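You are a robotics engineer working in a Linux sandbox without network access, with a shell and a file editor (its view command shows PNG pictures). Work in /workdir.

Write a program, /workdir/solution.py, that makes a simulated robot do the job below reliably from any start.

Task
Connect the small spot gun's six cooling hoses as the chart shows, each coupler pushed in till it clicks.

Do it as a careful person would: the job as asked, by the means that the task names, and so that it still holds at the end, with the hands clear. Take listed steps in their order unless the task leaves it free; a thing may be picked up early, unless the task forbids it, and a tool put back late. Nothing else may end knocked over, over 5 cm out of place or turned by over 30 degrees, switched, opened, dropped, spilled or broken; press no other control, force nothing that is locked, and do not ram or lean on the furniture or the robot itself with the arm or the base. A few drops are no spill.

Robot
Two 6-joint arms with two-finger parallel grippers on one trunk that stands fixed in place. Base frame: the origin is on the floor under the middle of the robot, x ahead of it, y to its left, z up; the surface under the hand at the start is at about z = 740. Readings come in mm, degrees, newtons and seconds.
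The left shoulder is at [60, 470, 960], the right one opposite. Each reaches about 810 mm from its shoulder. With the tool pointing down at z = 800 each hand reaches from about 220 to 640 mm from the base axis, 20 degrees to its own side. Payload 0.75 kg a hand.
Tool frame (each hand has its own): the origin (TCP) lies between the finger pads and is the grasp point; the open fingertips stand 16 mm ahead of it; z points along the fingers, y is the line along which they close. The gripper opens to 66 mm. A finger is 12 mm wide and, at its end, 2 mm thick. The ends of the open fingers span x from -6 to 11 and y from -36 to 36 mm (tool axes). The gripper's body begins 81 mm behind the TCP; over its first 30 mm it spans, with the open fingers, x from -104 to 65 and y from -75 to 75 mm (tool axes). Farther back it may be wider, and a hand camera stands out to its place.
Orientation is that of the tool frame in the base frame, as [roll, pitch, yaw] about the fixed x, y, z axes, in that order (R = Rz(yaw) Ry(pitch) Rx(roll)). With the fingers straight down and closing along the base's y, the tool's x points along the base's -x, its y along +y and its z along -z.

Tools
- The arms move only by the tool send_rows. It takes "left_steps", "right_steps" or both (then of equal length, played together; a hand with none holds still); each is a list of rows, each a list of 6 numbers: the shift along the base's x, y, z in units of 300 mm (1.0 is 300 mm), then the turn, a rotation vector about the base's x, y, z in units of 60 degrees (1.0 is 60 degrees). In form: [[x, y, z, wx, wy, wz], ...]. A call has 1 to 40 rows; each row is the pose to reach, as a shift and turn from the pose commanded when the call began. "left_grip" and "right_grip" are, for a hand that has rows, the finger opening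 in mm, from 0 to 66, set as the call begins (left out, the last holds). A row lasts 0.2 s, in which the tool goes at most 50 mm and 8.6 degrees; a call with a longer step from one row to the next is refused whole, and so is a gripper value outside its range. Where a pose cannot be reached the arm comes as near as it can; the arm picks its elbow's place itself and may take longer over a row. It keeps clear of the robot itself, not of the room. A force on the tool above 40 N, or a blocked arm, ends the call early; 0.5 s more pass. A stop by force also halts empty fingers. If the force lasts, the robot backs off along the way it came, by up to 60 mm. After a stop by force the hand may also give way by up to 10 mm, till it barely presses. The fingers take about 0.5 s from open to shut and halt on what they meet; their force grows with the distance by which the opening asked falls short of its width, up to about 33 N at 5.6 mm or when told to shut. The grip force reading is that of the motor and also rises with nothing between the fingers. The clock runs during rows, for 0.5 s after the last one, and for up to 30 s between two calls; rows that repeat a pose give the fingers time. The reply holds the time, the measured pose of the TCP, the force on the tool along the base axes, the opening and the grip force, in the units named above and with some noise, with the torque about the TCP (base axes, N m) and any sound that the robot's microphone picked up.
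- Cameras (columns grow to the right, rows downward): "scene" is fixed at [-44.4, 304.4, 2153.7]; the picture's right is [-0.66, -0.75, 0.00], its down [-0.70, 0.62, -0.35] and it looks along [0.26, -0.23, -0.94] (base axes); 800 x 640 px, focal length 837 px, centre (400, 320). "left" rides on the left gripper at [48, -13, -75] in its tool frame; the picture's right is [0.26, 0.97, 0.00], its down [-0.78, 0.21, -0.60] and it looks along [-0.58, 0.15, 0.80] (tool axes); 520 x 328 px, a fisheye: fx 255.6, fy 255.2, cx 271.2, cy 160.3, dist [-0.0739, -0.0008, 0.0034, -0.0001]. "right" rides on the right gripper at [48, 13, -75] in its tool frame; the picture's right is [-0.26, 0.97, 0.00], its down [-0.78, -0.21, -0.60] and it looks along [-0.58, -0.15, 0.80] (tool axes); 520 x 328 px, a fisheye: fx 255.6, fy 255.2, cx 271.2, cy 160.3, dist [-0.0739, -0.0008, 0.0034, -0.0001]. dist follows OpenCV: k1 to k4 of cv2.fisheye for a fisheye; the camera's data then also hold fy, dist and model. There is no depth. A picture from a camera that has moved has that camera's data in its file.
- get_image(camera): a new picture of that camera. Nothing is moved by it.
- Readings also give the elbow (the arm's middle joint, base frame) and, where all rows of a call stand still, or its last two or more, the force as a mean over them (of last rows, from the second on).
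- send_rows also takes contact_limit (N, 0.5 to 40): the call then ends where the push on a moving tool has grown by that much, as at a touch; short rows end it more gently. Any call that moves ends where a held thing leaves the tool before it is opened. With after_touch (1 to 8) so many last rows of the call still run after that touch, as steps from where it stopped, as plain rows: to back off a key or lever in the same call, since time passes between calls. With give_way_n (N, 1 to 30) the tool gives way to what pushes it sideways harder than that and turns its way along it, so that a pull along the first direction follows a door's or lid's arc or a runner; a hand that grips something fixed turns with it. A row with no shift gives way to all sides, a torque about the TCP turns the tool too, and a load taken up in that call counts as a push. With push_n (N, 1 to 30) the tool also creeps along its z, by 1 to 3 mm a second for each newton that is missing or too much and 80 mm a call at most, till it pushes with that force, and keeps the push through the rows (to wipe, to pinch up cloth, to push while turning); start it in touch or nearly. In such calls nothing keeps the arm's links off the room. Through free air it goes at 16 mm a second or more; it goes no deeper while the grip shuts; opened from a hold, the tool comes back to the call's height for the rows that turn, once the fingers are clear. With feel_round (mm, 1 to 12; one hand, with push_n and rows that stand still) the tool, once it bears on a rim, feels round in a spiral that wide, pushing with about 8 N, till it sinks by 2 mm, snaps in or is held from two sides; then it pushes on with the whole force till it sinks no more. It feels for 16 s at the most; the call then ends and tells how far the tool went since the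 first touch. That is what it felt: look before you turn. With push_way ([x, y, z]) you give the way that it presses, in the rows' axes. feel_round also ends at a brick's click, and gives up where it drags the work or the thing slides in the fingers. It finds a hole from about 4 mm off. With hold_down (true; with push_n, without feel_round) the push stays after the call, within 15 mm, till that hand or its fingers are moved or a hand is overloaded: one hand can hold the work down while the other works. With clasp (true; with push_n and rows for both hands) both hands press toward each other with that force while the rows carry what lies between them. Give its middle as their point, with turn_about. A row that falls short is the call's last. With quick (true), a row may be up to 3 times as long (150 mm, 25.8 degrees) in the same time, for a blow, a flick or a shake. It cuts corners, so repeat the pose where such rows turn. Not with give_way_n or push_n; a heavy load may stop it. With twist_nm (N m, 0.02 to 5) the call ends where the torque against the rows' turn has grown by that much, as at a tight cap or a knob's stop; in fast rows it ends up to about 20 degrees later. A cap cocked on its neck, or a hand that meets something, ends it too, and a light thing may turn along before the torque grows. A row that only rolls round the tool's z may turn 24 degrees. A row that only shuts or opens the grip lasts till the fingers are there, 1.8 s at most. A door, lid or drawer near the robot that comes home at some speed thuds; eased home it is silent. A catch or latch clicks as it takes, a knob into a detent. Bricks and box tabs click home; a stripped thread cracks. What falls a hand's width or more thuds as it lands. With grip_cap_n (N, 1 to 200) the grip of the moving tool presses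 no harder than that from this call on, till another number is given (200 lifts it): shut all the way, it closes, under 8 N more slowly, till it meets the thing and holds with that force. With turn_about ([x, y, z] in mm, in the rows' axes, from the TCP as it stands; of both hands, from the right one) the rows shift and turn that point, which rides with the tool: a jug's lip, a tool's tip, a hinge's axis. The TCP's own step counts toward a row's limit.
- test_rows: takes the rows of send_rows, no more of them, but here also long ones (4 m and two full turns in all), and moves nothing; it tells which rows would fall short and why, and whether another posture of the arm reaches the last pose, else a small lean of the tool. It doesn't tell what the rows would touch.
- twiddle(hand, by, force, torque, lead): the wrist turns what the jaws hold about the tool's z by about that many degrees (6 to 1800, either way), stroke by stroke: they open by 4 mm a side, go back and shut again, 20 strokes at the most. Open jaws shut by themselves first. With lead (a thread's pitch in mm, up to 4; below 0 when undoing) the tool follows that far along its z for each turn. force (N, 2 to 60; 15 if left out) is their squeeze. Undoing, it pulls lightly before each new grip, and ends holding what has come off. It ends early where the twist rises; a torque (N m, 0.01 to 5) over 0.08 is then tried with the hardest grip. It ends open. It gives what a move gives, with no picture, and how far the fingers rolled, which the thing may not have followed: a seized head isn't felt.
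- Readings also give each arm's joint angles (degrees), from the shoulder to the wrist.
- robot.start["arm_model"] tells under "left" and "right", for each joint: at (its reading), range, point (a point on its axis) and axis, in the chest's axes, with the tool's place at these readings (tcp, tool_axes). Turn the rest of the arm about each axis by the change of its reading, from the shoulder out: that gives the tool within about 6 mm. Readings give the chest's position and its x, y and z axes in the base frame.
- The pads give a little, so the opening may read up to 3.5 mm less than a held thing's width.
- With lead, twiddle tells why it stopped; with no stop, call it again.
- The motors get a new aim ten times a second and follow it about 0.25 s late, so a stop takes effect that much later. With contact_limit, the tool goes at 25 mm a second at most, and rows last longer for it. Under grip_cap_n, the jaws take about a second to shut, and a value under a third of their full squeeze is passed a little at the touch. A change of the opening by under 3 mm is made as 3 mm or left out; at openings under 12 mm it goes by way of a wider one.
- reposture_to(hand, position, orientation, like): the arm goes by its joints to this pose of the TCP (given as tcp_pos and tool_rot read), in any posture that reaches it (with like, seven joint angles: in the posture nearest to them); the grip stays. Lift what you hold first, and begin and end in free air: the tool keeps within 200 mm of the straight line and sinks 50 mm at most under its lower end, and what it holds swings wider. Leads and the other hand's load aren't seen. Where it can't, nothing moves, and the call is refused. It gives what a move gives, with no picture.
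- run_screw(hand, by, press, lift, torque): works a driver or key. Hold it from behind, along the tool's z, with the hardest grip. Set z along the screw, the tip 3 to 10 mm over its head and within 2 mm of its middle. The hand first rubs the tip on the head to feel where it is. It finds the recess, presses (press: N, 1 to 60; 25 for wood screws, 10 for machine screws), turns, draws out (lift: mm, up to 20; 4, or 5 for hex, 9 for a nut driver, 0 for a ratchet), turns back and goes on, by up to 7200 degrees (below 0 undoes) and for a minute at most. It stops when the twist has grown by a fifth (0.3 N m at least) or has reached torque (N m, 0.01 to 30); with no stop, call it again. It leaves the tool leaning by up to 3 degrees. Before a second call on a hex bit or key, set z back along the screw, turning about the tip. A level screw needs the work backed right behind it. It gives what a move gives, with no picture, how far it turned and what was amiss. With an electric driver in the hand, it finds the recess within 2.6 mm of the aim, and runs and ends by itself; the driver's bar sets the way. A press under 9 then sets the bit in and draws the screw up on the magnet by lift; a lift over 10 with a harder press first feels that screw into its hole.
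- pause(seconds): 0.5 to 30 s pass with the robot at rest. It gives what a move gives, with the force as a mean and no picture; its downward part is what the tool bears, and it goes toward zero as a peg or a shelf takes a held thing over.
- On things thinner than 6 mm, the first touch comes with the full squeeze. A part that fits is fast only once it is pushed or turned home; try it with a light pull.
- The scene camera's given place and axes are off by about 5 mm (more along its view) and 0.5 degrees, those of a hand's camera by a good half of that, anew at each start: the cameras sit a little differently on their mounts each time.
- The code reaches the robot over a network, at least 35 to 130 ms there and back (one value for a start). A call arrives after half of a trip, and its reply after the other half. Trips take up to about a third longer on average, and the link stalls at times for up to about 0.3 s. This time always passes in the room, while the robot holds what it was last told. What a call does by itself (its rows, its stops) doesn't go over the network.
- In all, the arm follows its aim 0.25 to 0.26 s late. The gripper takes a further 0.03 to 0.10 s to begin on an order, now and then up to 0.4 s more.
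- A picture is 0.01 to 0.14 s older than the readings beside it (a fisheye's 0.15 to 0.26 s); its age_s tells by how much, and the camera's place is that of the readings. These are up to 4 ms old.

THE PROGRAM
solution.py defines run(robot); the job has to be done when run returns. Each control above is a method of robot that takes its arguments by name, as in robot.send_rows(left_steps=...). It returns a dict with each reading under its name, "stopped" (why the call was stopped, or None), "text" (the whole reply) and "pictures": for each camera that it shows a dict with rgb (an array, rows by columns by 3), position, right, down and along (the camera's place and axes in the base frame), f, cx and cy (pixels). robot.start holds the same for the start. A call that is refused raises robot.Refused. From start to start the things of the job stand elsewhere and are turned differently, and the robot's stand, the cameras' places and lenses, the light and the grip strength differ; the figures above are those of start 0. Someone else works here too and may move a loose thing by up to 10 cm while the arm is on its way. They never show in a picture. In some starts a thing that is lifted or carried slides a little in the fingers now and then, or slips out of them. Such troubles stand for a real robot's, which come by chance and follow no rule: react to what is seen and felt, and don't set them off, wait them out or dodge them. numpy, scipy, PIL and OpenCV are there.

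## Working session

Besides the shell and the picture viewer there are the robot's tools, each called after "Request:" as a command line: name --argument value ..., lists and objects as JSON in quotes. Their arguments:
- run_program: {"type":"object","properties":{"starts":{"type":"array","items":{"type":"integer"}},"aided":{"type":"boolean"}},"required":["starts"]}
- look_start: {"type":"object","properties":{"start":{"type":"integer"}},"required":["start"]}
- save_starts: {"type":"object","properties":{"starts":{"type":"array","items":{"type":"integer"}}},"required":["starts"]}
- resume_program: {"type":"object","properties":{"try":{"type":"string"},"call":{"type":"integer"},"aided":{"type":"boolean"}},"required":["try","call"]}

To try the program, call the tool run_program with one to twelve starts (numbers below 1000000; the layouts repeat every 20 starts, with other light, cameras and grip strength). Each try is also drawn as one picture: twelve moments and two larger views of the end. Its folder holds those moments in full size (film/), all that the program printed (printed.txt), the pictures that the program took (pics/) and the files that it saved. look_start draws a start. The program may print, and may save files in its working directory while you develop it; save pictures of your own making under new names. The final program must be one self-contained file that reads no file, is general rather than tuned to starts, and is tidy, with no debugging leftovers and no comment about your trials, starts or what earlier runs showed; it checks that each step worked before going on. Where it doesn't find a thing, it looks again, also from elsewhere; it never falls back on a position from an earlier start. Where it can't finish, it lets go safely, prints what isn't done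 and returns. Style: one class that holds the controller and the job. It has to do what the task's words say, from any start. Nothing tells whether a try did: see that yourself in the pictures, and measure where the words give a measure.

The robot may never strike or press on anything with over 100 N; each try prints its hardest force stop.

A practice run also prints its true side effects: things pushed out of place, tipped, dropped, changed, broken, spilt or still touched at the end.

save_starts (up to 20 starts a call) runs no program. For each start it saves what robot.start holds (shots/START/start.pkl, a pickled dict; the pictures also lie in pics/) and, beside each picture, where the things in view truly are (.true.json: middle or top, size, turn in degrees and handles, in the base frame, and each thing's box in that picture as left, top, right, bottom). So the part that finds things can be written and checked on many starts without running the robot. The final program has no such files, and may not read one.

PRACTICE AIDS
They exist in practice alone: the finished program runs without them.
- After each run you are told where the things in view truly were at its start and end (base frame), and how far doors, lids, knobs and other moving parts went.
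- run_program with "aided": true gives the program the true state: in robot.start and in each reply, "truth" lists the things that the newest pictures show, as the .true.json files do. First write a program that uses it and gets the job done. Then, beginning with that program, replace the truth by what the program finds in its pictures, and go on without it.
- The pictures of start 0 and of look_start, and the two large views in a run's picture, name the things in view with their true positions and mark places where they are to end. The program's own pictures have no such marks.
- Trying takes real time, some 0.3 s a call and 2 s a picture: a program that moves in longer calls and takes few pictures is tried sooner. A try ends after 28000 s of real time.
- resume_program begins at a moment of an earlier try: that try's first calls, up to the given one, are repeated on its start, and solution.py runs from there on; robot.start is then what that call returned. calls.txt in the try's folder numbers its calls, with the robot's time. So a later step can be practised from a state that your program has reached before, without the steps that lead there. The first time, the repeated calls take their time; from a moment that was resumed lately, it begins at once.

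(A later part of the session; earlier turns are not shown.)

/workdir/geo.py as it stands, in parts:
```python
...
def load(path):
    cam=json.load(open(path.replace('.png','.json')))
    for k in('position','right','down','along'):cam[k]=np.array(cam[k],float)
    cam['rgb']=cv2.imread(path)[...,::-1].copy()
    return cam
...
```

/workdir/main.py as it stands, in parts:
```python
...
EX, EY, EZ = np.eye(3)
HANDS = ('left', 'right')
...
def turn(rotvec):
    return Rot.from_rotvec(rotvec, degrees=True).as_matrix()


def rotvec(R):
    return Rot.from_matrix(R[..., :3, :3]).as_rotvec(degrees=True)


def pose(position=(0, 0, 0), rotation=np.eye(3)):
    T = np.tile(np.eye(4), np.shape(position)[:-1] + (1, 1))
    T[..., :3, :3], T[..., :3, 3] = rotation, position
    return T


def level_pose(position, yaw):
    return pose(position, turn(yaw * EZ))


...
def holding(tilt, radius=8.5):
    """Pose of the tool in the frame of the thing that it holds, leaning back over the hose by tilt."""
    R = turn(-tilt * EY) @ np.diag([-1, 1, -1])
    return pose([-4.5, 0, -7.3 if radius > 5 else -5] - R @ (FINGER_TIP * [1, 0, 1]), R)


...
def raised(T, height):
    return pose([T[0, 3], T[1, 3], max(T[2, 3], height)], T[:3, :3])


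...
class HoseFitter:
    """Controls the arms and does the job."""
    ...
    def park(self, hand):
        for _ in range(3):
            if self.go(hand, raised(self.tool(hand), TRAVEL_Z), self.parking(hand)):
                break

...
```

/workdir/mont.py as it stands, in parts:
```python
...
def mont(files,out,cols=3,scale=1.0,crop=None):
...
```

View /workdir/start0/pics/000_scene.png

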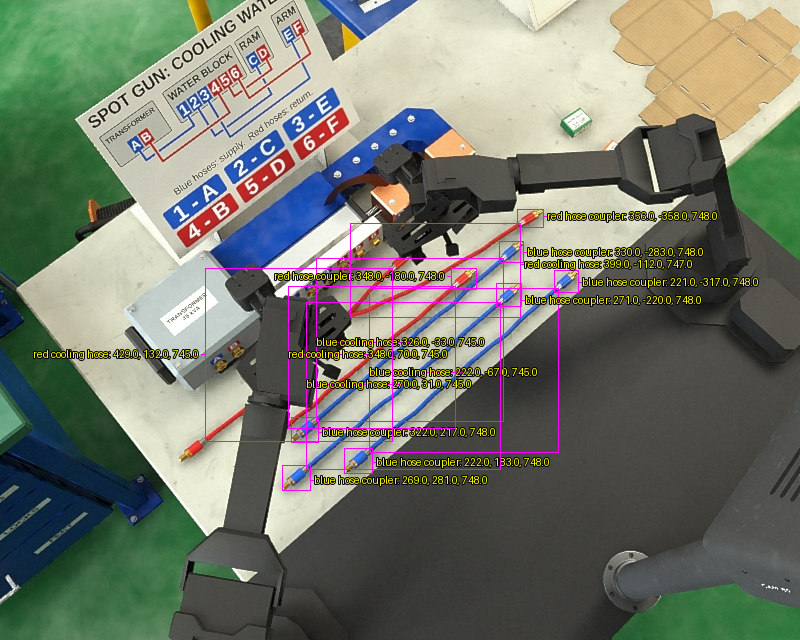

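```bash
cd /workdir; ls runs | tail -20; ls runs/018_start0 | head -30; ls shots; cat t9.py; cat summ.py; cat mont.py; cat geo.py | head -40
```

```text
011_start0
012_start0
013_start0
014_start0
015_start0
016_start0
016_start1
017_start1
018_start0
018_start1
018_start10
018_start11
018_start2
018_start3
018_start4
018_start5
018_start6
018_start7
018_start8
018_start9
calls.txt
f00_001.jpg
f00_002.jpg
f00_003.jpg
f00_004.jpg
f01_005.jpg
f01_006.jpg
f01_007.jpg
f01_008.jpg
f02_009.jpg
f02_010.jpg
f03_011.jpg
f03_012.jpg
f03_013.jpg
f03_014.jpg
f04_015.jpg
f04_016.jpg
f05_017.jpg
f05_018.jpg
f05_019.jpg
f05_020.jpg
f06_021.jpg
f06_022.jpg
f07_023.jpg
f07_024.jpg
f07_025.jpg
f07_026.jpg
f08_027.jpg
f08_028.jpg
f08_029.jpg
0
1
10
11
12
13
14
15
16
17
18
19
2
3
4
5
6
7
8
9
import os,time,pickle,sys
os.makedirs('/workdir/tmp',exist_ok=True);os.chdir('/workdir/tmp');sys.path.insert(0,'/workdir')
from solution import *
import solution as S
from geo import load
class R: pass
for s in range(20):
    r=R();r.start=pickle.load(open(f'/workdir/shots/{s}/start.pkl','rb'))
    f=HoseFitter(r)
    if s==0:
        T=f.tool('left');print(abs(tool_at(f.shoulder['left'],joints_at(f.shoulder['left'],T))-T).max(),joints_at(f.shoulder['left'],T))
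    f.picture=lambda c:load(f'/workdir/shots/{s}/pics/000_scene.png')
    t=time.time();f.locate_gun();f.survey();t1=time.time();p=f.best_plan();DEBUG_PLAN(f,p);print(round(t1-t,1),round(time.time()-t1,1))
import sys,re,glob,os
for d in sys.argv[1:]:
    f=d+'/dbg.txt' if os.path.exists(d+'/dbg.txt') else d+'/printed.txt'
    out=[]
    for c in open(f).read().split('\n== ')[1:]:
        h=c.split('\n')[0];n=h.split()[0]
        m=re.search(r"\((\d+), '(.)\w+', '(.)\w+', array\(\[ *([-\d.]+) *, *([-\d.]+) *\]\).*'behind', (\d+).*'->', (\S+),",h)
        if not m: out.append(n+':none');continue
        s='%s:%s%s(%.0f,%.0f)%s>%s'%(n,m[2].upper(),m[3],float(m[4]),float(m[5]),'' if m[6]=='0' else 'h'+m[6],m[7].strip("'").replace('None','~'))
        k=len(re.findall('press 1 ',c));s+='x%d'%k if k>1 else ''
        if 'FAILED' in c:
            s+=' F['+('body' if "robot's b" in c else 'reach' if 'out of reach' in c else 'force' if 'force on' in c and not k else 'left' if 'left the tool' in c else 'plug' if k else 'sight' if 'sight' in c else 'grip' if 'width' in c else 'look')+']'
        out.append(s)
    print(d.split('_')[-1],' '.join(out));print()
import sys,cv2,numpy as np,os
def mont(files,out,cols=3,scale=1.0,crop=None):
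    ims=[]
    for f in files:
        im=cv2.imread(f) if isinstance(f,str) else f
        if crop: im=im[crop[1]:crop[3],crop[0]:crop[2]]
        im=cv2.resize(im,None,fx=scale,fy=scale,interpolation=cv2.INTER_CUBIC if scale>1 else cv2.INTER_AREA)
        if isinstance(f,str): cv2.putText(im,os.path.basename(f)[:-4],(3,14),0,0.5,(0,255,255),1)
        ims.append(im)
    H=max(i.shape[0] for i in ims);W=max(i.shape[1] for i in ims)
    rows=(len(ims)+cols-1)//cols
    M=np.zeros((rows*H,cols*W,3),np.uint8)
    for k,im in enumerate(ims):
        M[k//cols*H:k//cols*H+im.shape[0],k%cols*W:k%cols*W+im.shape[1]]=im
    cv2.imwrite(out,M)
if __name__=='__main__':
    a=sys.argv[1:]
    crop=None
    if ',' in a[2]: crop=[int(v) for v in a.pop(2).split(',')]
    mont(a[2:],'/workdir/v/m.png',int(a[0]),float(a[1]),crop)
import numpy as np, cv2
def project(cam,P):
    P=np.asarray(P,float)
    d=P-np.asarray(cam['position'])
    x=d@np.asarray(cam['right']);y=d@np.asarray(cam['down']);z=d@np.asarray(cam['along'])
    if cam.get('model')=='fisheye':
        r=np.hypot(x,y);th=np.arctan2(r,z);k=cam['dist']
        td=th*(1+k[0]*th**2+k[1]*th**4+k[2]*th**6+k[3]*th**8)
        s=td/np.maximum(r,1e-9)
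        return np.stack([cam['f']*x*s+cam['cx'],cam['fy']*y*s+cam['cy']],-1)
    return np.stack([cam['f']*x/z+cam['cx'],cam['f']*y/z+cam['cy']],-1)
def ortho(cam,rgb,z,x0=130,x1=900,y0=-520,y1=520,s=1.0):
    xs=np.arange(x1,x0,-1/s);ys=np.arange(y1,y0,-1/s)
    Y,X=np.meshgrid(ys,xs)
    uv=project(cam,np.stack([X,Y,np.full_like(X,z)],-1)).astype(np.float32)
    return cv2.remap(rgb,uv[...,0],uv[...,1],cv2.INTER_CUBIC)
import json
def load(path):
    cam=json.load(open(path.replace('.png','.json')))
    for k in('position','right','down','along'):cam[k]=np.array(cam[k],float)
    cam['rgb']=cv2.imread(path)[...,::-1].copy()
    return cam
def rays(cam,uv):
    uv=np.asarray(uv,float)
    x=(uv[...,0]-cam['cx'])/cam['f'];y=(uv[...,1]-cam['cy'])/cam.get('fy',cam['f'])
    if cam.get('model')=='fisheye':
        td=np.hypot(x,y);th=td.copy();k=cam['dist']
        for _ in range(8):
            th=td/(1+k[0]*th**2+k[1]*th**4+k[2]*th**6+k[3]*th**8)
        s=np.sin(th)/np.maximum(td,1e-9)
        d=np.stack([x*s,y*s,np.cos(th)],-1)
    else:
        d=np.stack([x,y,np.ones_like(x)],-1);d/=np.linalg.norm(d,axis=-1,keepdims=True)
    return d@np.array([cam['right'],cam['down'],cam['along']])
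def face(cam,x,y0,y1,z0,z1,s=3):
    ys=np.arange(y1,y0,-1/s);zs=np.arange(z1,z0,-1/s)
    Y,Z=np.meshgrid(ys,zs)
    uv=project(cam,np.stack([np.full_like(Y,x),Y,Z],-1)).astype(np.float32)
    return cv2.remap(cam['rgb'],uv[...,0],uv[...,1],cv2.INTER_CUBIC)
```

```bash
cd /workdir; python3 summ.py runs/018_start{0,1,2,3,4,5,6,7,8,9,10,11}; python3 mont.py 2 0.9 runs/018_start{0,1,2,3,4,5,6,7,8,9,10,11}/top01.jpg
```

```text
start0 1:Rr(342,-360)>D 2:Rr(396,40)h95>~ 3:Rr(391,34)>5 4:Lr(405,376)>~ 5:Lr(275,362)>B 6:Lr(363,-21)h125>~ 7:Rr(400,-138)>4 8:Rb(316,-283)>C 9:Lb(298,192)>2 10:Lb(254,276)>A 11:Lb(246,-133)>1 12:Rb(208,-321)>E F[body] 13:Lb(208,178)>3 F[reach] 14:Rb(208,-321)>E F[body] 15:Lb(208,178)>3 F[reach] 16:Lr(334,322)>~ 17:Rr(388,-433)>F 18:Rr(342,-66)>6 19:Rb(208,-321)>E F[body] 20:Lb(208,178)>3 F[reach] 21:Rb(208,-321)>E F[body] 22:Rb(208,178)>3 F[body] 23:Lb(208,178)>3 F[reach] 24:Rb(208,-267)h50>~ F[reach] 25:Lb(208,128)h50>~

start1 1:Lr(398,182)>B 2:Rr(394,-197)>4 3:Rr(364,-178)>D 4:Rr(338,-61)h275>~ 5:Lr(324,241)>5 6:Rb(296,-328)>C 7:Lb(289,76)h80>~ F[grip] 8:Lb(306,168)>2 9:Lb(302,308)>A 10:Lb(264,-125)>1 F[reach] 11:Lb(278,7)h125>~ 12:Lb(296,-23)>1 13:Rb(221,-266)>E F[body] 14:Lb(234,232)>3 F[body] 15:Rb(221,-266)>E F[body] 16:Lb(234,232)>3 F[body] 17:Lb(223,183)h50>~ F[body] 18:Rb(221,-266)>E F[body] 19:Rb(223,-211)h50>~ F[body] 20:Rb(224,-181)h80>~ F[body] 21:Lb(219,153)h80>~ F[body] 22:Lb(234,232)>3 F[body] 23:Lb(224,-151)h110>~ F[body] 24:Lb(218,138)h95>~ F[body] 25:Rb(224,-196)h65>~

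start2 1:Lr(458,348)>~ 2:Lr(391,293)>B 3:Rr(348,-214)>4 4:Lb(347,326)>A 5:Rb(291,-152)>1 F[left] 6:Lb(418,28)h65>~ F[grip] 7:Lb(389,28)h95>~ F[look] 8:Lb(359,27)h125>~ F[grip] 9:Rb(405,26)h80>~ F[look] 10:Lb(344,32)h140>~ 11:Lb(406,47)h80>~ F[look] 12:Lb(391,52)h95>~ F[grip] 13:Lb(364,63)h125>~ F[grip] 14:Lb(350,70)h140>~ F[grip] 15:Lb(338,80)h155>~ F[grip] 16:Lb(389,50)h95>~ F[grip] 17:Lb(376,57)h110>~ F[grip] 18:Lb(350,71)h140>~ F[grip] 19:Lb(408,44)h80>~ F[grip] 20:Lb(334,82)h170>~ F[look] 21:Lb(423,39)h65>~ F[grip] 22:Lb(423,38)h65>~ F[grip] 23:Lb(390,50)h95>~ F[grip] 24:Lb(368,59)h125>~ F[look] 25:Lb(408,43)h80>~

start3 1:Rb(390,-352)>C 2:Rb(383,-79)h230>~ 3:Lb(394,70)>2 4:Rr(403,-197)>~ 5:Rr(391,-234)>D F[plug] 6:Rr(327,-288)>D 7:Lr(364,196)>5 F[left] 8:Lr(360,203)>5 9:Lb(370,390)>A 10:Lb(260,-104)>1 F[reach] 11:Lb(257,-47)h50>~ 12:Lb(300,35)>1 13:Lr(382,238)>B 14:Lr(334,-28)h155>~ 15:Lr(318,24)>4 16:Rb(225,-323)>E F[body] 17:Lb(230,175)>3 F[reach] 18:Lr(386,143)h245>~ 19:Rr(328,158)>F 20:Rr(350,-100)h200>~ F[grip] 21:Lr(365,102)>~ 22:Rr(254,8)>6 F[reach] 23:Rr(249,10)>6 F[reach] 24:Rr(248,11)>6 F[body] 25:Rr(258,-206)h215>~

start4 1:Rr(305,-302)>D 2:Rr(405,65)h110>~ 3:Rr(400,112)>5 4:Lb(306,90)>2 5:Rb(380,-338)>C 6:Rb(267,-274)>E 7:Rb(224,100)>3 F[reach] 8:Rb(216,98)>3 F[body] 9:Rb(216,98)>3 F[reach] 10:Rb(216,98)>3 F[body] 11:Lb(230,42)h50>~ F[body] 12:Rb(300,-155)h260>~ 13:Rb(209,-253)h215>~ 14:Rb(226,-608)h50>~ F[look] 15:Rb(211,-311)h215>~ F[look] 16:Rb(240,-311)h245>~ F[grip] 17:Rb(255,-306)h260>~ 18:Rb(208,-292)h215>~ F[look] 19:Rb(238,-293)h245>~ 20:Rb(208,-268)h215>~ 21:Rb(208,-276)h215>~ F[look] 22:Rb(237,-284)h245>~ 23:Rb(232,-581)h65>~ F[force] 24:Rb(212,-603)h50>~ F[force] 25:Rb(234,-565)h95>~

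start5 1:Rr(423,-354)>D 2:Rr(417,-66)h245>~ 3:Rr(366,-416)h50>~ 4:Rr(460,-326)>5 5:Lr(436,151)>~ 6:Lr(348,338)>B 7:Rr(437,-64)h50>~ 8:Lr(372,-86)>4 F[look] 9:Lr(372,-86)>4 F[look] 10:Lr(328,162)h245>~ 11:Rr(380,-157)>~ F[left] 12:Rr(389,-97)h50>~ 13:Rr(436,-68)>~ 14:Lr(327,-5)>4 F[sight] 15:Lr(332,-28)>4 16:Rb(279,-296)>C 17:Lb(370,182)>2 18:Rb(344,-282)>E 19:Lb(348,161)>3 F[grip] 20:Lb(350,160)>3 F[sight] 21:Lb(350,158)>3 F[grip] 22:Lb(356,158)>3 F[left] 23:Lb(347,22)h140>~ 24:Lb(368,151)>3 25:Lb(268,378)>A

start6 1:Rb(314,-295)>C 2:Rb(381,1)h170>~ 3:Lb(404,130)h80>~ 4:Lb(384,139)>2x2 5:Lr(290,308)>B 6:Rr(318,-166)>4 7:Lr(308,283)>5 8:Rr(384,-264)>D 9:Lb(250,-127)>1x2 10:Lb(246,430)>A F[reach] 11:Lb(246,430)>A F[reach] 12:Lb(230,376)h50>~ F[body] 13:Lb(246,430)>A F[reach] 14:Lb(228,361)h65>~ F[body] 15:Lb(223,332)h95>~ F[body] 16:Lb(218,317)h110>~ F[body] 17:Lb(218,302)h125>~ F[body] 18:Lb(219,287)h140>~ F[reach] 19:Lb(230,376)h50>~ F[body] 20:Lb(242,201)h230>~ 21:Lb(325,454)h50>~ 22:Lb(403,386)>A 23:Rb(211,-260)>E F[body] 24:Lb(201,238)>3 F[body] 25:Rb(212,-260)>E

start7 1:Lr(356,346)>B 2:Rr(323,-105)h50>~ 3:Rr(350,-54)h50>~ F[look] 4:Rr(341,-42)h65>~ 5:Rr(330,-91)h50>~ F[look] 6:Rr(323,-62)h80>~ 7:Rr(370,-41)h50>~ 8:Rr(349,-79)h50>~ 9:Rr(362,-10)h50>~ F[look] 10:Lr(350,-1)h65>~ 11:Rr(339,-34)h65>~ 12:Rr(322,-63)h80>~ 13:Rr(372,-38)h50>~ 14:Rr(337,-65)h50>~ 15:Lr(348,8)h50>~ 16:Rr(335,-36)h50>~ 17:Rr(328,-72)h65>~ 18:Rr(369,-40)h50>~ F[grip] 19:Rr(355,-33)h65>~ 20:Rr(327,-66)h50>~ 21:Lr(339,8)h80>~ F[force] 22:Lr(327,17)h95>~ 23:Rr(339,-34)h65>~ F[force] 24:Lr(320,-12)h95>~ 25:Lr(355,14)h50>~

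start8 1:Lr(398,470)>B 2:Lr(461,75)h80>~ 3:Lr(419,34)>4x2 4:Rr(416,-88)>F F[left] 5:Rb(459,-242)>E 6:Rb(428,-16)h260>~ 7:Rb(409,56)h155>~ 8:Lb(387,118)>3 9:Rr(425,-46)h65>~ 10:Rr(378,-191)>F 11:Rr(425,33)h170>~ 12:Rr(464,42)>6 13:Lb(318,414)>A 14:Lb(328,-16)>1 15:Lb(286,244)>2 16:Rb(288,-206)>C 17:none 18:none 19:none 20:none 21:none 22:none 23:none 24:none 25:none

start9 1:Lr(364,102)>B 2:Lr(397,-51)h140>~ 3:Rr(404,-103)h50>~ 4:Rr(386,-103)>4 5:Rb(410,-396)>~ 6:Rr(326,-176)>D 7:Lr(270,202)>5 8:Lr(416,358)>~ 9:Rb(283,-385)>E F[force] 10:Lb(234,308)>A F[reach] 11:Rb(284,-385)>Ex2 12:Rb(215,82)>3 F[body] 13:Rb(223,24)h50>~ F[reach] 14:Rb(215,82)>3 F[body] 15:Rb(215,82)>3 F[reach] 16:Rb(226,3)h80>~ F[reach] 17:Lb(212,86)>~ F[body] 18:Lb(220,32)h50>~ F[reach] 19:Lb(226,2)h80>~ 20:Lb(374,86)>3 21:Lb(265,-79)>1 F[sight] 22:Lb(261,92)h170>~ 23:Lb(266,55)>1 24:Lb(360,249)h200>~ 25:Lb(398,278)h65>~

start10 1:Rb(400,-294)>E 2:Rb(376,6)h200>~ 3:Lb(415,109)h65>~ 4:Lb(333,124)>3 5:Rr(507,-275)>~ 6:Lr(306,62)>5 7:Rr(392,-282)>D 8:Lr(452,463)>~ 9:Lr(393,394)>B 10:Lr(356,108)h185>~ 11:Lr(417,-84)>4 12:Lr(330,442)>6x2 13:Rr(327,-134)>F 14:Lb(314,390)>2 15:Rb(274,-145)>C 16:Lb(256,240)>A F[reach] 17:Lb(256,241)>A F[reach] 18:Rb(260,-257)>~ F[reach] 19:Lb(246,184)h50>~ F[body] 20:Lb(244,170)h65>~ F[body] 21:Rb(263,-208)h50>~ F[reach] 22:Lb(256,240)>A F[reach] 23:Lb(242,155)h80>~ F[body] 24:Rb(260,-193)h65>~ F[reach] 25:Rb(258,-178)h80>~

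start11 1:Rr(413,-375)>D 2:Rr(449,-66)h185>~ 3:Rr(434,28)>5 4:Lr(412,272)>Bx2 5:Rr(367,-222)>4 F[sight] 6:Rr(369,-220)>4 7:Rb(354,-289)>C 8:Lb(344,182)>2 9:Rb(290,-340)>E F[left] 10:Lb(301,250)>A 11:Lb(310,-31)h140>~ 12:Lb(241,265)h200>~ 13:Lb(246,283)h200>~ 14:Lb(238,247)h200>~ 15:Lb(251,232)h215>~ 16:Lb(251,225)h215>~ 17:Lb(251,219)h215>~ 18:Lb(253,213)h215>~ 19:Lb(240,278)>1 20:Rb(296,-344)>E 21:Rb(285,46)>3x2 22:none 23:none 24:none 25:none
```

View /workdir/v/m.png

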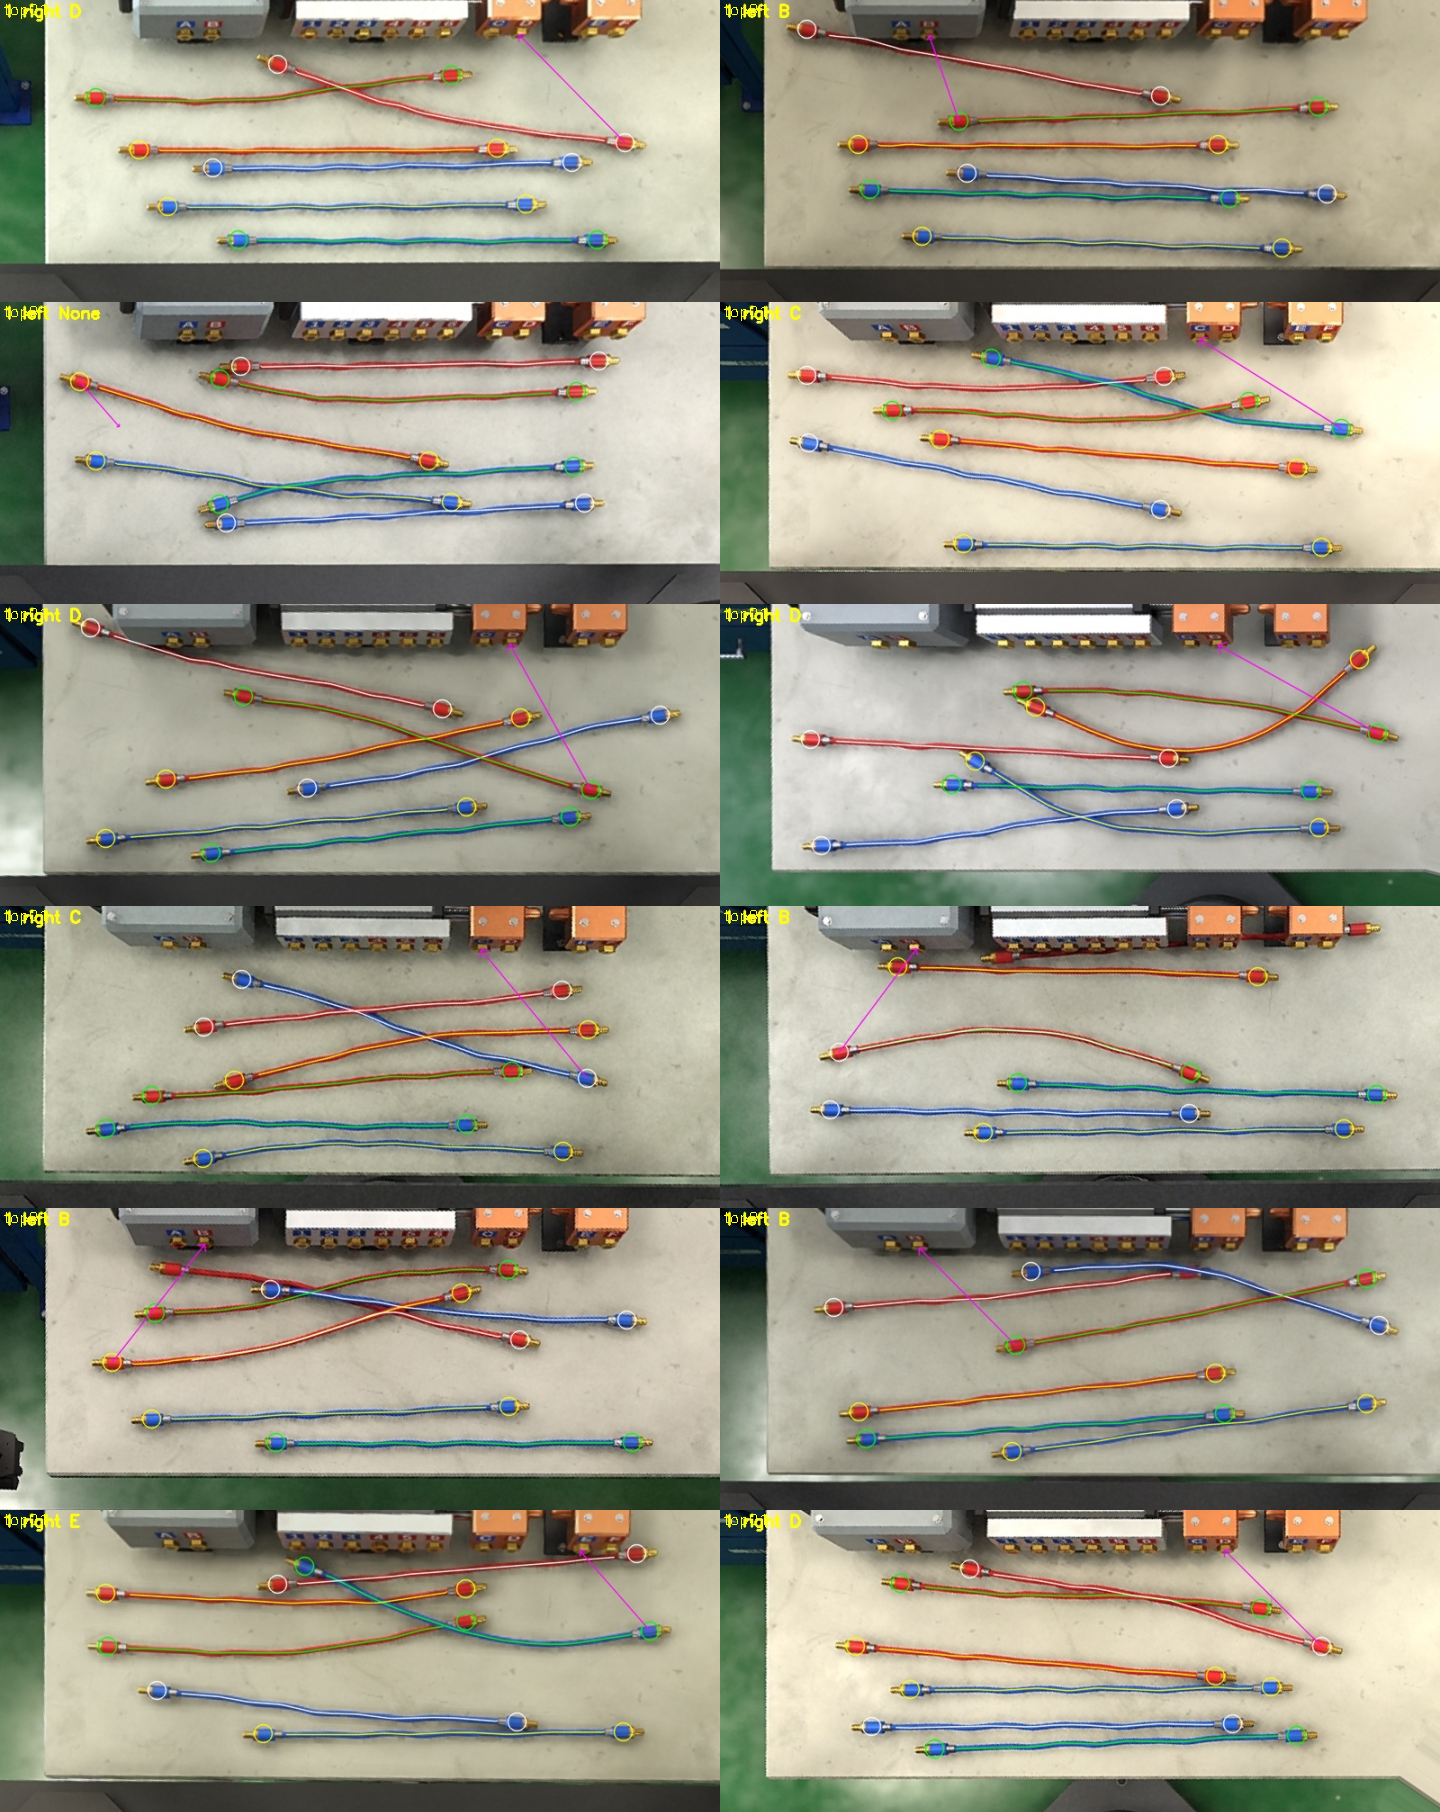

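```bash
cd /workdir; python3 mont.py 2 0.9 runs/018_start{0,1,2,3,4,5,6,7,8,9,10,11}/top25.jpg; grep -h "body" runs/018_start*/printed.txt | cut -c1-250 | awk '{$2="";print}' | sort | uniq -c | sort -rn | head -8
```

```text
(no output)
```

View /workdir/v/m.png

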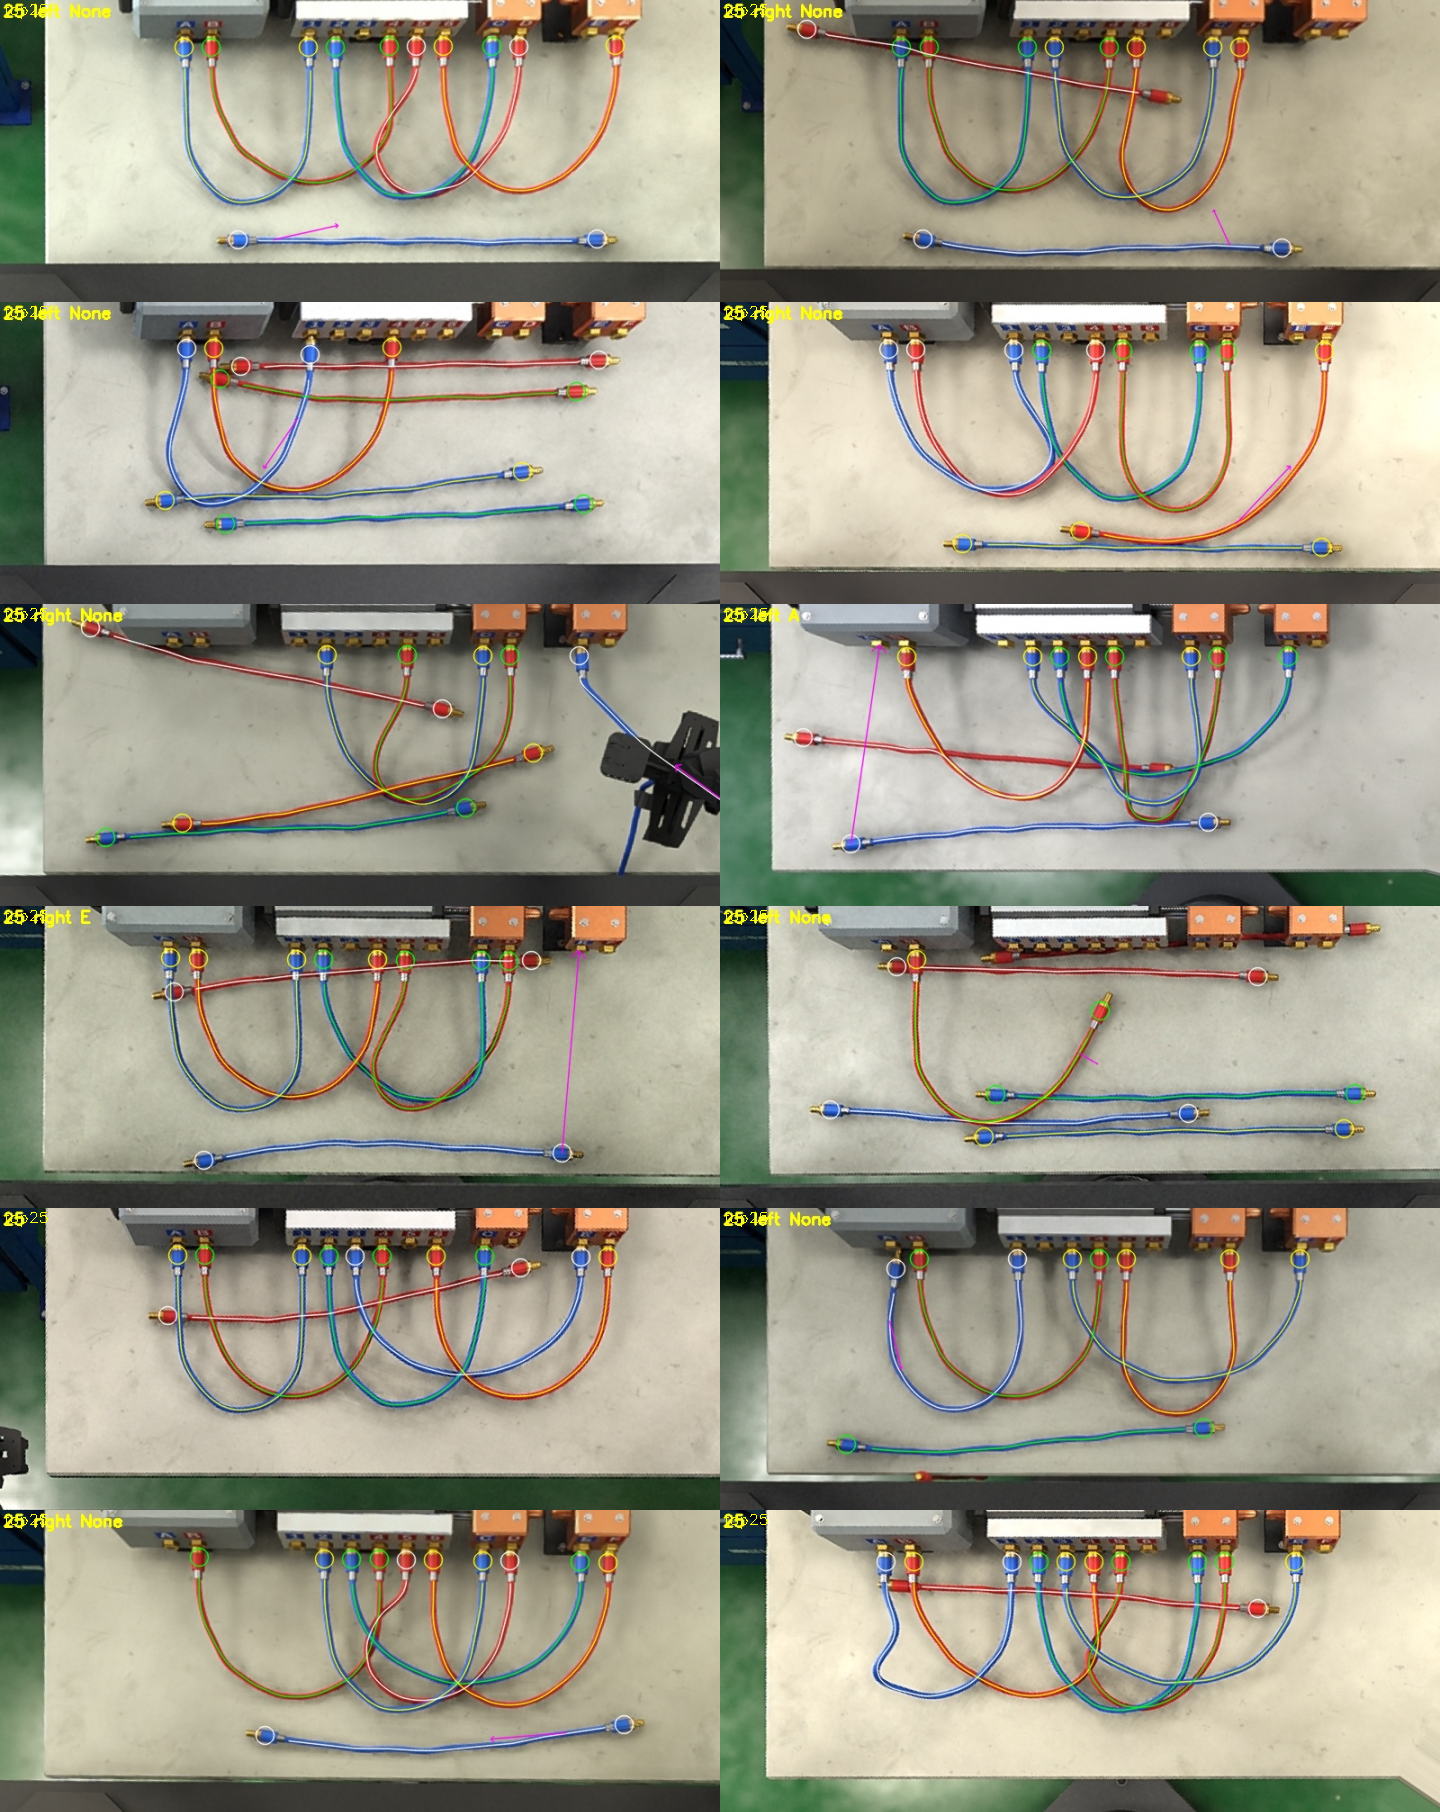

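```bash
cd /workdir; cat > t13.py <<'E'
import pickle,sys,numpy as np,collections
sys.path.insert(0,'/workdir')
import solution
from solution import *
c=collections.Counter()
for s in (0,1,3,4,6,9,10):
    L=pickle.load(open(f'runs/018_start{s}/log.pkl','rb'))['log']
    k=0
    for cyc,hand,cmd,side,r in L:
        t=r['text']
        if 'body' in t or 'out of reach' in t:
            odd=[l for l in t.split('\n') if 'body' in l or 'out of reach' in l]
            k+=1
            if k<4: print(s,cyc,hand,cmd[:3,3].round(),np.round(r[hand+'_tcp_pos']),np.round(r[hand+'_tool_rot']),np.round(r[hand+'_joint angles']),odd)
E
python3 t13.py; python3 -c "
import pickle
s=pickle.load(open('shots/0/start.pkl','rb'));print(s['arm_model']['left']);print(s['text'][:1500])"
```

```text
0 12 right [ 213. -288.  794.] [ 214. -291.  841.] [180.  22.  89.] [ 59.   8.   0. 130. -13.  62. 158.] ["stopped in row 29 (right hand): the arm was blocked (arm near the robot's body); the commanded pose is now the measured one"]
0 13 left [218. 167. 784.] [221. 161. 787.] [-179.   30.  -88.] [ 68.  36.   0.  98. -11.  75. 166.] ["left hand out of reach, approached as far as the arm can: row 2 (row 2: the arm would meet the robot's body; short by 3.0 mm and 0.0 degrees)"]
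0 13 left [216. 196. 742.] [220. 172. 779.] [-178.   26.  -87.] [ 68.  33.   0. 104. -11.  67. 167.] ["left hand out of reach, approached as far as the arm can: row 1 (row 1: the arm would meet the robot's body; short by 15.0 mm and 2.0 degrees)"]
1 10 left [ 244. -140.  757.] [ 250. -135.  769.] [177.  23.  80.] [ 70.  58.   0.  55.  12.  46. -36.] ["left hand out of reach, approached as far as the arm can: row 1 (row 1: the arm would meet the robot's body; short by 6.0 mm and 0.0 degrees)"]
1 13 right [ 211. -247.  799.] [ 209. -242.  856.] [177.  22.  82.] [ 64.  11.   0. 121. -10.  68. 167.] ["stopped in row 28 (right hand): the arm was blocked (arm near the robot's body); the commanded pose is now the measured one"]
1 14 left [210. 176. 794.] [208. 176. 867.] [ 176.   31. -110.] [ 72.  23.   0. 103. -14.  82. 149.] ["left hand out of reach, approached as far as the arm can: row 26 (row 26: the arm would meet the robot's body; short by 22.0 mm and 0.0 degrees)", "stopped in row 26 (left hand): the arm was blocked (arm near the robot's body); the commanded pose is now the measured one"]
3 2 right [232.  10. 756.] [247.  -3. 770.] [-179.   19.  -97.] [ 67.  36.   0.  99.   9.  27. -23.] ["right hand out of reach, approached as far as the arm can: row 1 (row 1: the arm would meet the robot's body; short by 3.0 mm and 0.0 degrees)"]
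3 10 left [ 248. -104.  765.] [255. -98. 773.] [-175.   31.  104.] [ 68.  47.   0.  80.  22.  24. -27.] ["left hand out of reach, approached as far as the arm can: row 2 (row 2: the arm would meet the robot's body; short by 6.0 mm and 1.0 degrees)"]
3 10 left [ 251. -102.  755.] [255. -98. 773.] [-176.   32.  104.] [ 68.  47.   0.  80.  22.  24. -27.] ["left hand out of reach, approached as far as the arm can: row 1 (row 1: the arm would meet the robot's body; short by 18.0 mm and 1.0 degrees)"]
4 7 right [209.  98. 773.] [222.  75. 788.] [180.  20. -79.] [ 70.  45.   0.  77.  16.  43. -41.] ["right hand out of reach, approached as far as the arm can: row 2 (row 2: the arm would meet the robot's body; short by 14.0 mm and 1.0 degrees)"]
4 7 right [209. 100. 755.] [218.  84. 771.] [-180.   20.  -79.] [ 71.  48.   0.  75.  15.  41. -40.] ["right hand out of reach, approached as far as the arm can: row 2 (row 2: the arm would meet the robot's body; short by 5.0 mm and 0.0 degrees)"]
4 7 right [209. 101. 751.] [217.  85. 771.] [-180.   20.  -79.] [ 71.  48.   0.  75.  15.  41. -40.] ["right hand out of reach, approached as far as the arm can: row 1 (row 1: the arm would meet the robot's body; short by 13.0 mm and 0.0 degrees)"]
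6 10 left [244. 404. 752.] [251. 395. 776.] [ 180.   23. -108.] [ 42.  12.   0. 148. -37.  36. 146.] ["left hand out of reach, approached as far as the arm can: row 1 (row 1: the arm would meet the robot's body; short by 5.0 mm and 0.0 degrees)"]
6 10 left [246. 405. 757.] [251. 396. 776.] [ 180.   23. -108.] [ 42.  12.   0. 148. -37.  36. 146.] ["left hand out of reach, approached as far as the arm can: row 1 (row 1: the arm would meet the robot's body; short by 15.0 mm and 1.0 degrees)"]
6 10 left [246. 406. 755.] [251. 396. 776.] [ 180.   23. -108.] [ 42.  12.   0. 148. -37.  36. 146.] ["left hand out of reach, approached as far as the arm can: row 1 (row 1: the arm would meet the robot's body; short by 15.0 mm and 1.0 degrees)"]
9 10 left [229. 304. 745.] [233. 294. 777.] [-179.   21.  -83.] [ 54.  19.   0. 131. -15.  49. 163.] ["left hand out of reach, approached as far as the arm can: row 1 (row 1: the arm would meet the robot's body; short by 7.0 mm and 0.0 degrees)"]
9 10 left [230. 305. 754.] [232. 295. 777.] [-179.   21.  -83.] [ 54.  19.   0. 131. -15.  49. 163.] ["left hand out of reach, approached as far as the arm can: row 1 (row 1: the arm would meet the robot's body; short by 16.0 mm and 1.0 degrees)"]
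9 10 left [230. 306. 752.] [232. 295. 777.] [-179.   21.  -83.] [ 54.  19.   0. 131. -15.  49. 163.] ["left hand out of reach, approached as far as the arm can: row 1 (row 1: the arm would meet the robot's body; short by 13.0 mm and 1.0 degrees)"]
10 16 left [232. 226. 751.] [235. 220. 770.] [-179.   12.  -99.] [ 60.  22.   0. 124. -12.  43. 150.] ["left hand out of reach, approached as far as the arm can: row 2 (row 2: the arm would meet the robot's body; short by 6.0 mm and 1.0 degrees)"]
10 16 left [233. 228. 752.] [235. 220. 770.] [-179.   12.  -99.] [ 60.  22.   0. 124. -12.  43. 150.] ["left hand out of reach, approached as far as the arm can: row 1 (row 1: the arm would meet the robot's body; short by 14.0 mm and 1.0 degrees)"]
10 16 left [234. 228. 750.] [235. 220. 770.] [-179.   12.  -99.] [ 60.  22.   0. 124. -12.  43. 150.] ["left hand out of reach, approached as far as the arm can: row 1 (row 1: the arm would meet the robot's body; short by 14.0 mm and 1.0 degrees)"]
{'at': [49.49, 2.65, 0.0, 81.09, -0.01, 96.87, 49.43], 'range': [[-175.0, 175.0], [-104.0, 70.0], [0.0, 0.0], [2.0, 178.0], [-175.0, 175.0], [-105.0, 126.0], [-175.0, 175.0]], 'point': [[60.0, 470.0, -48.0], [60.0, 470.0, 0.0], [60.0, 470.0, 0.0], [107.6, 414.2, 296.9], [236.8, 263.1, 318.8], [301.3, 187.5, 329.7], [300.6, 188.4, 225.0]], 'axis': [[0.0, 0.0, -1.0], [0.7603, 0.6496, 0.0], [0.0, 0.0, 0.0], [0.7603, 0.6496, 0.0], [-0.6457, 0.7558, -0.1092], [0.7603, 0.6496, 0.0003], [0.0066, -0.0081, 0.9999]], 'slides': [False, False, False, False, False, False, False], 'tcp': [300.1, 189.1, 130.0], 'tool_axes': [[-1.0, 0.0003, 0.0058], [0.0003, 1.0, 0.0081], [-0.0058, 0.0081, -1.0]]}
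t: 0.0
left_tcp_pos: [300.0, 189.1, 1090.0]
left_tool_rot: [179.5, -0.3, 180.0]
left_ft_force: [0.5, 1.1, 1.0]
left_torque: [-0.06, -0.02, -0.04]
left_width: 65.9
left_finger_force: 0.0
left_joint angles: [49.5, 2.6, 0.0, 81.1, 0.0, 96.9, 49.4]
left_elbow: [108.1, 414.0, 1257.0]
right_tcp_pos: [341.1, -94.1, 1018.5]
right_tool_rot: [-179.3, -0.4, -179.9]
right_ft_force: [0.4, 0.7, -0.5]
right_torque: [0.02, 0.03, 0.0]
right_width: 65.9
right_finger_force: 0.2
right_joint angles: [53.3, 23.0, 0.0, 65.9, 0.0, 91.9, 53.1]
right_elbow: [162.8, -332.1, 1212.9]
chest position: [-0.0, 0.0, 960.1]
chest axes: [[1.0, -0.0002, 0.0], [0.0002, 1.0, 0.0], [0.0, 0.0, 1.0]]
```

```bash
cd /workdir; python3 - <<'E'
from mont import mont
import cv2
ims=[]
for s in range(20):
    im=cv2.imread(f'shots/{s}/pics/000_scene.png');cv2.putText(im,str(s),(10,50),0,1.6,(0,255,255),3);ims.append(im)
mont(ims,'v/m.png',5,.4)
E
```

```text
(no output)
```

View /workdir/v/m.png

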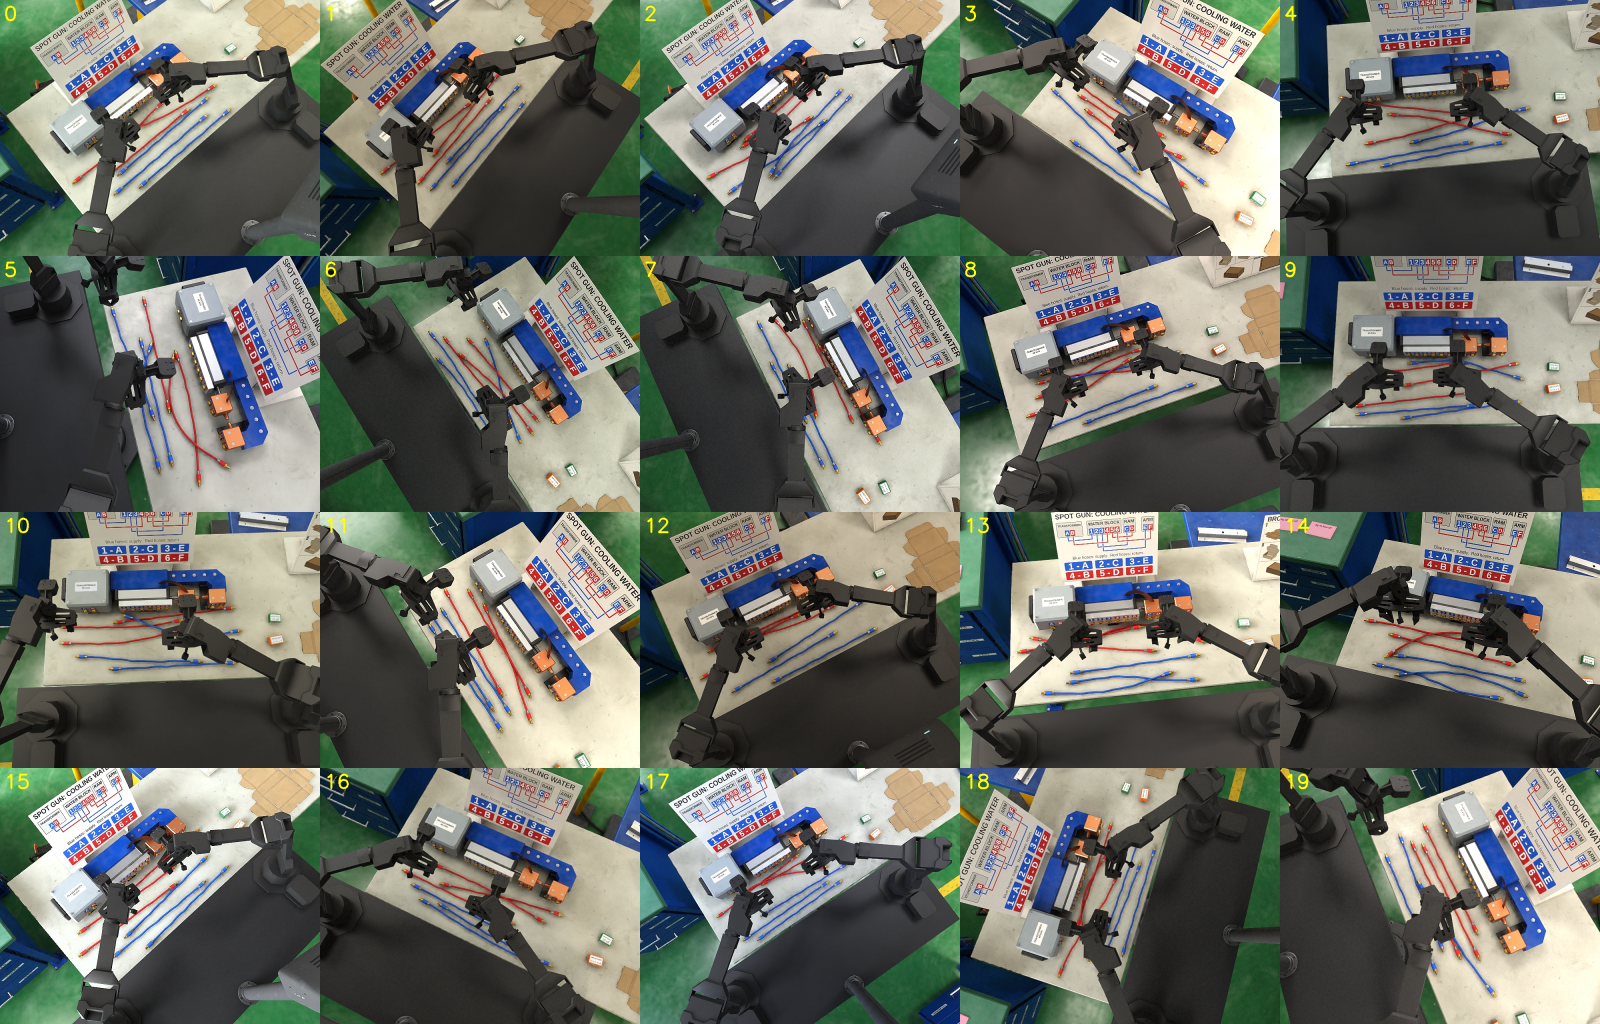

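```bash
cd /workdir; cp solution.py sol_018.py; python3 - <<'E'
s=open('main.py').read()
s=''.join(l for l in s.splitlines(True) if not l.rstrip().endswith('#D'))
s+='''
import pickle,re,time
def run(robot):
    f=HoseFitter(robot)
    for h in HANDS: f.park(h)
    rng=np.random.default_rng(0);out=[];t0=time.time()
    for k in range(500):
        hand=HANDS[k%2];sg=1 if hand=='left' else -1
        yaw=rng.choice([90,-90,90,-90,0,45,-45])+rng.normal()*8;tilt=rng.uniform(-5,40);roll=rng.uniform(-40,40)
        y=sg*rng.uniform(0,330);z=rng.choice([748.5,748.5,748.5,rng.uniform(745,900)])
        held=pose(rotation=turn(roll*EX))@holding(tilt)
        xs=np.r_[330,310,np.arange(290,140,-4.)][:39]
        P=[level_pose([x,y,z],yaw)@held for x in xs]
        P=np.array([raised(P[0],930)]+P)
        o=f.command[hand]
        steps=np.hstack([(P-o)[:,:3,3]/300,rotvec(P@inv(o))/60])
        try: r=robot.test_rows(**{hand+'_steps':steps.tolist()})
        except robot.Refused as e:
            print('refused',e);continue
        if k<3: print({a:b for a,b in r.items() if a!='pictures'})
        out.append((hand,yaw,tilt,roll,P,r['text']))
    pickle.dump(out,open('probe.pkl','wb'));print(time.time()-t0)
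'''
open('solution.py','w').write(s)
E
```

```text
(no output)
```

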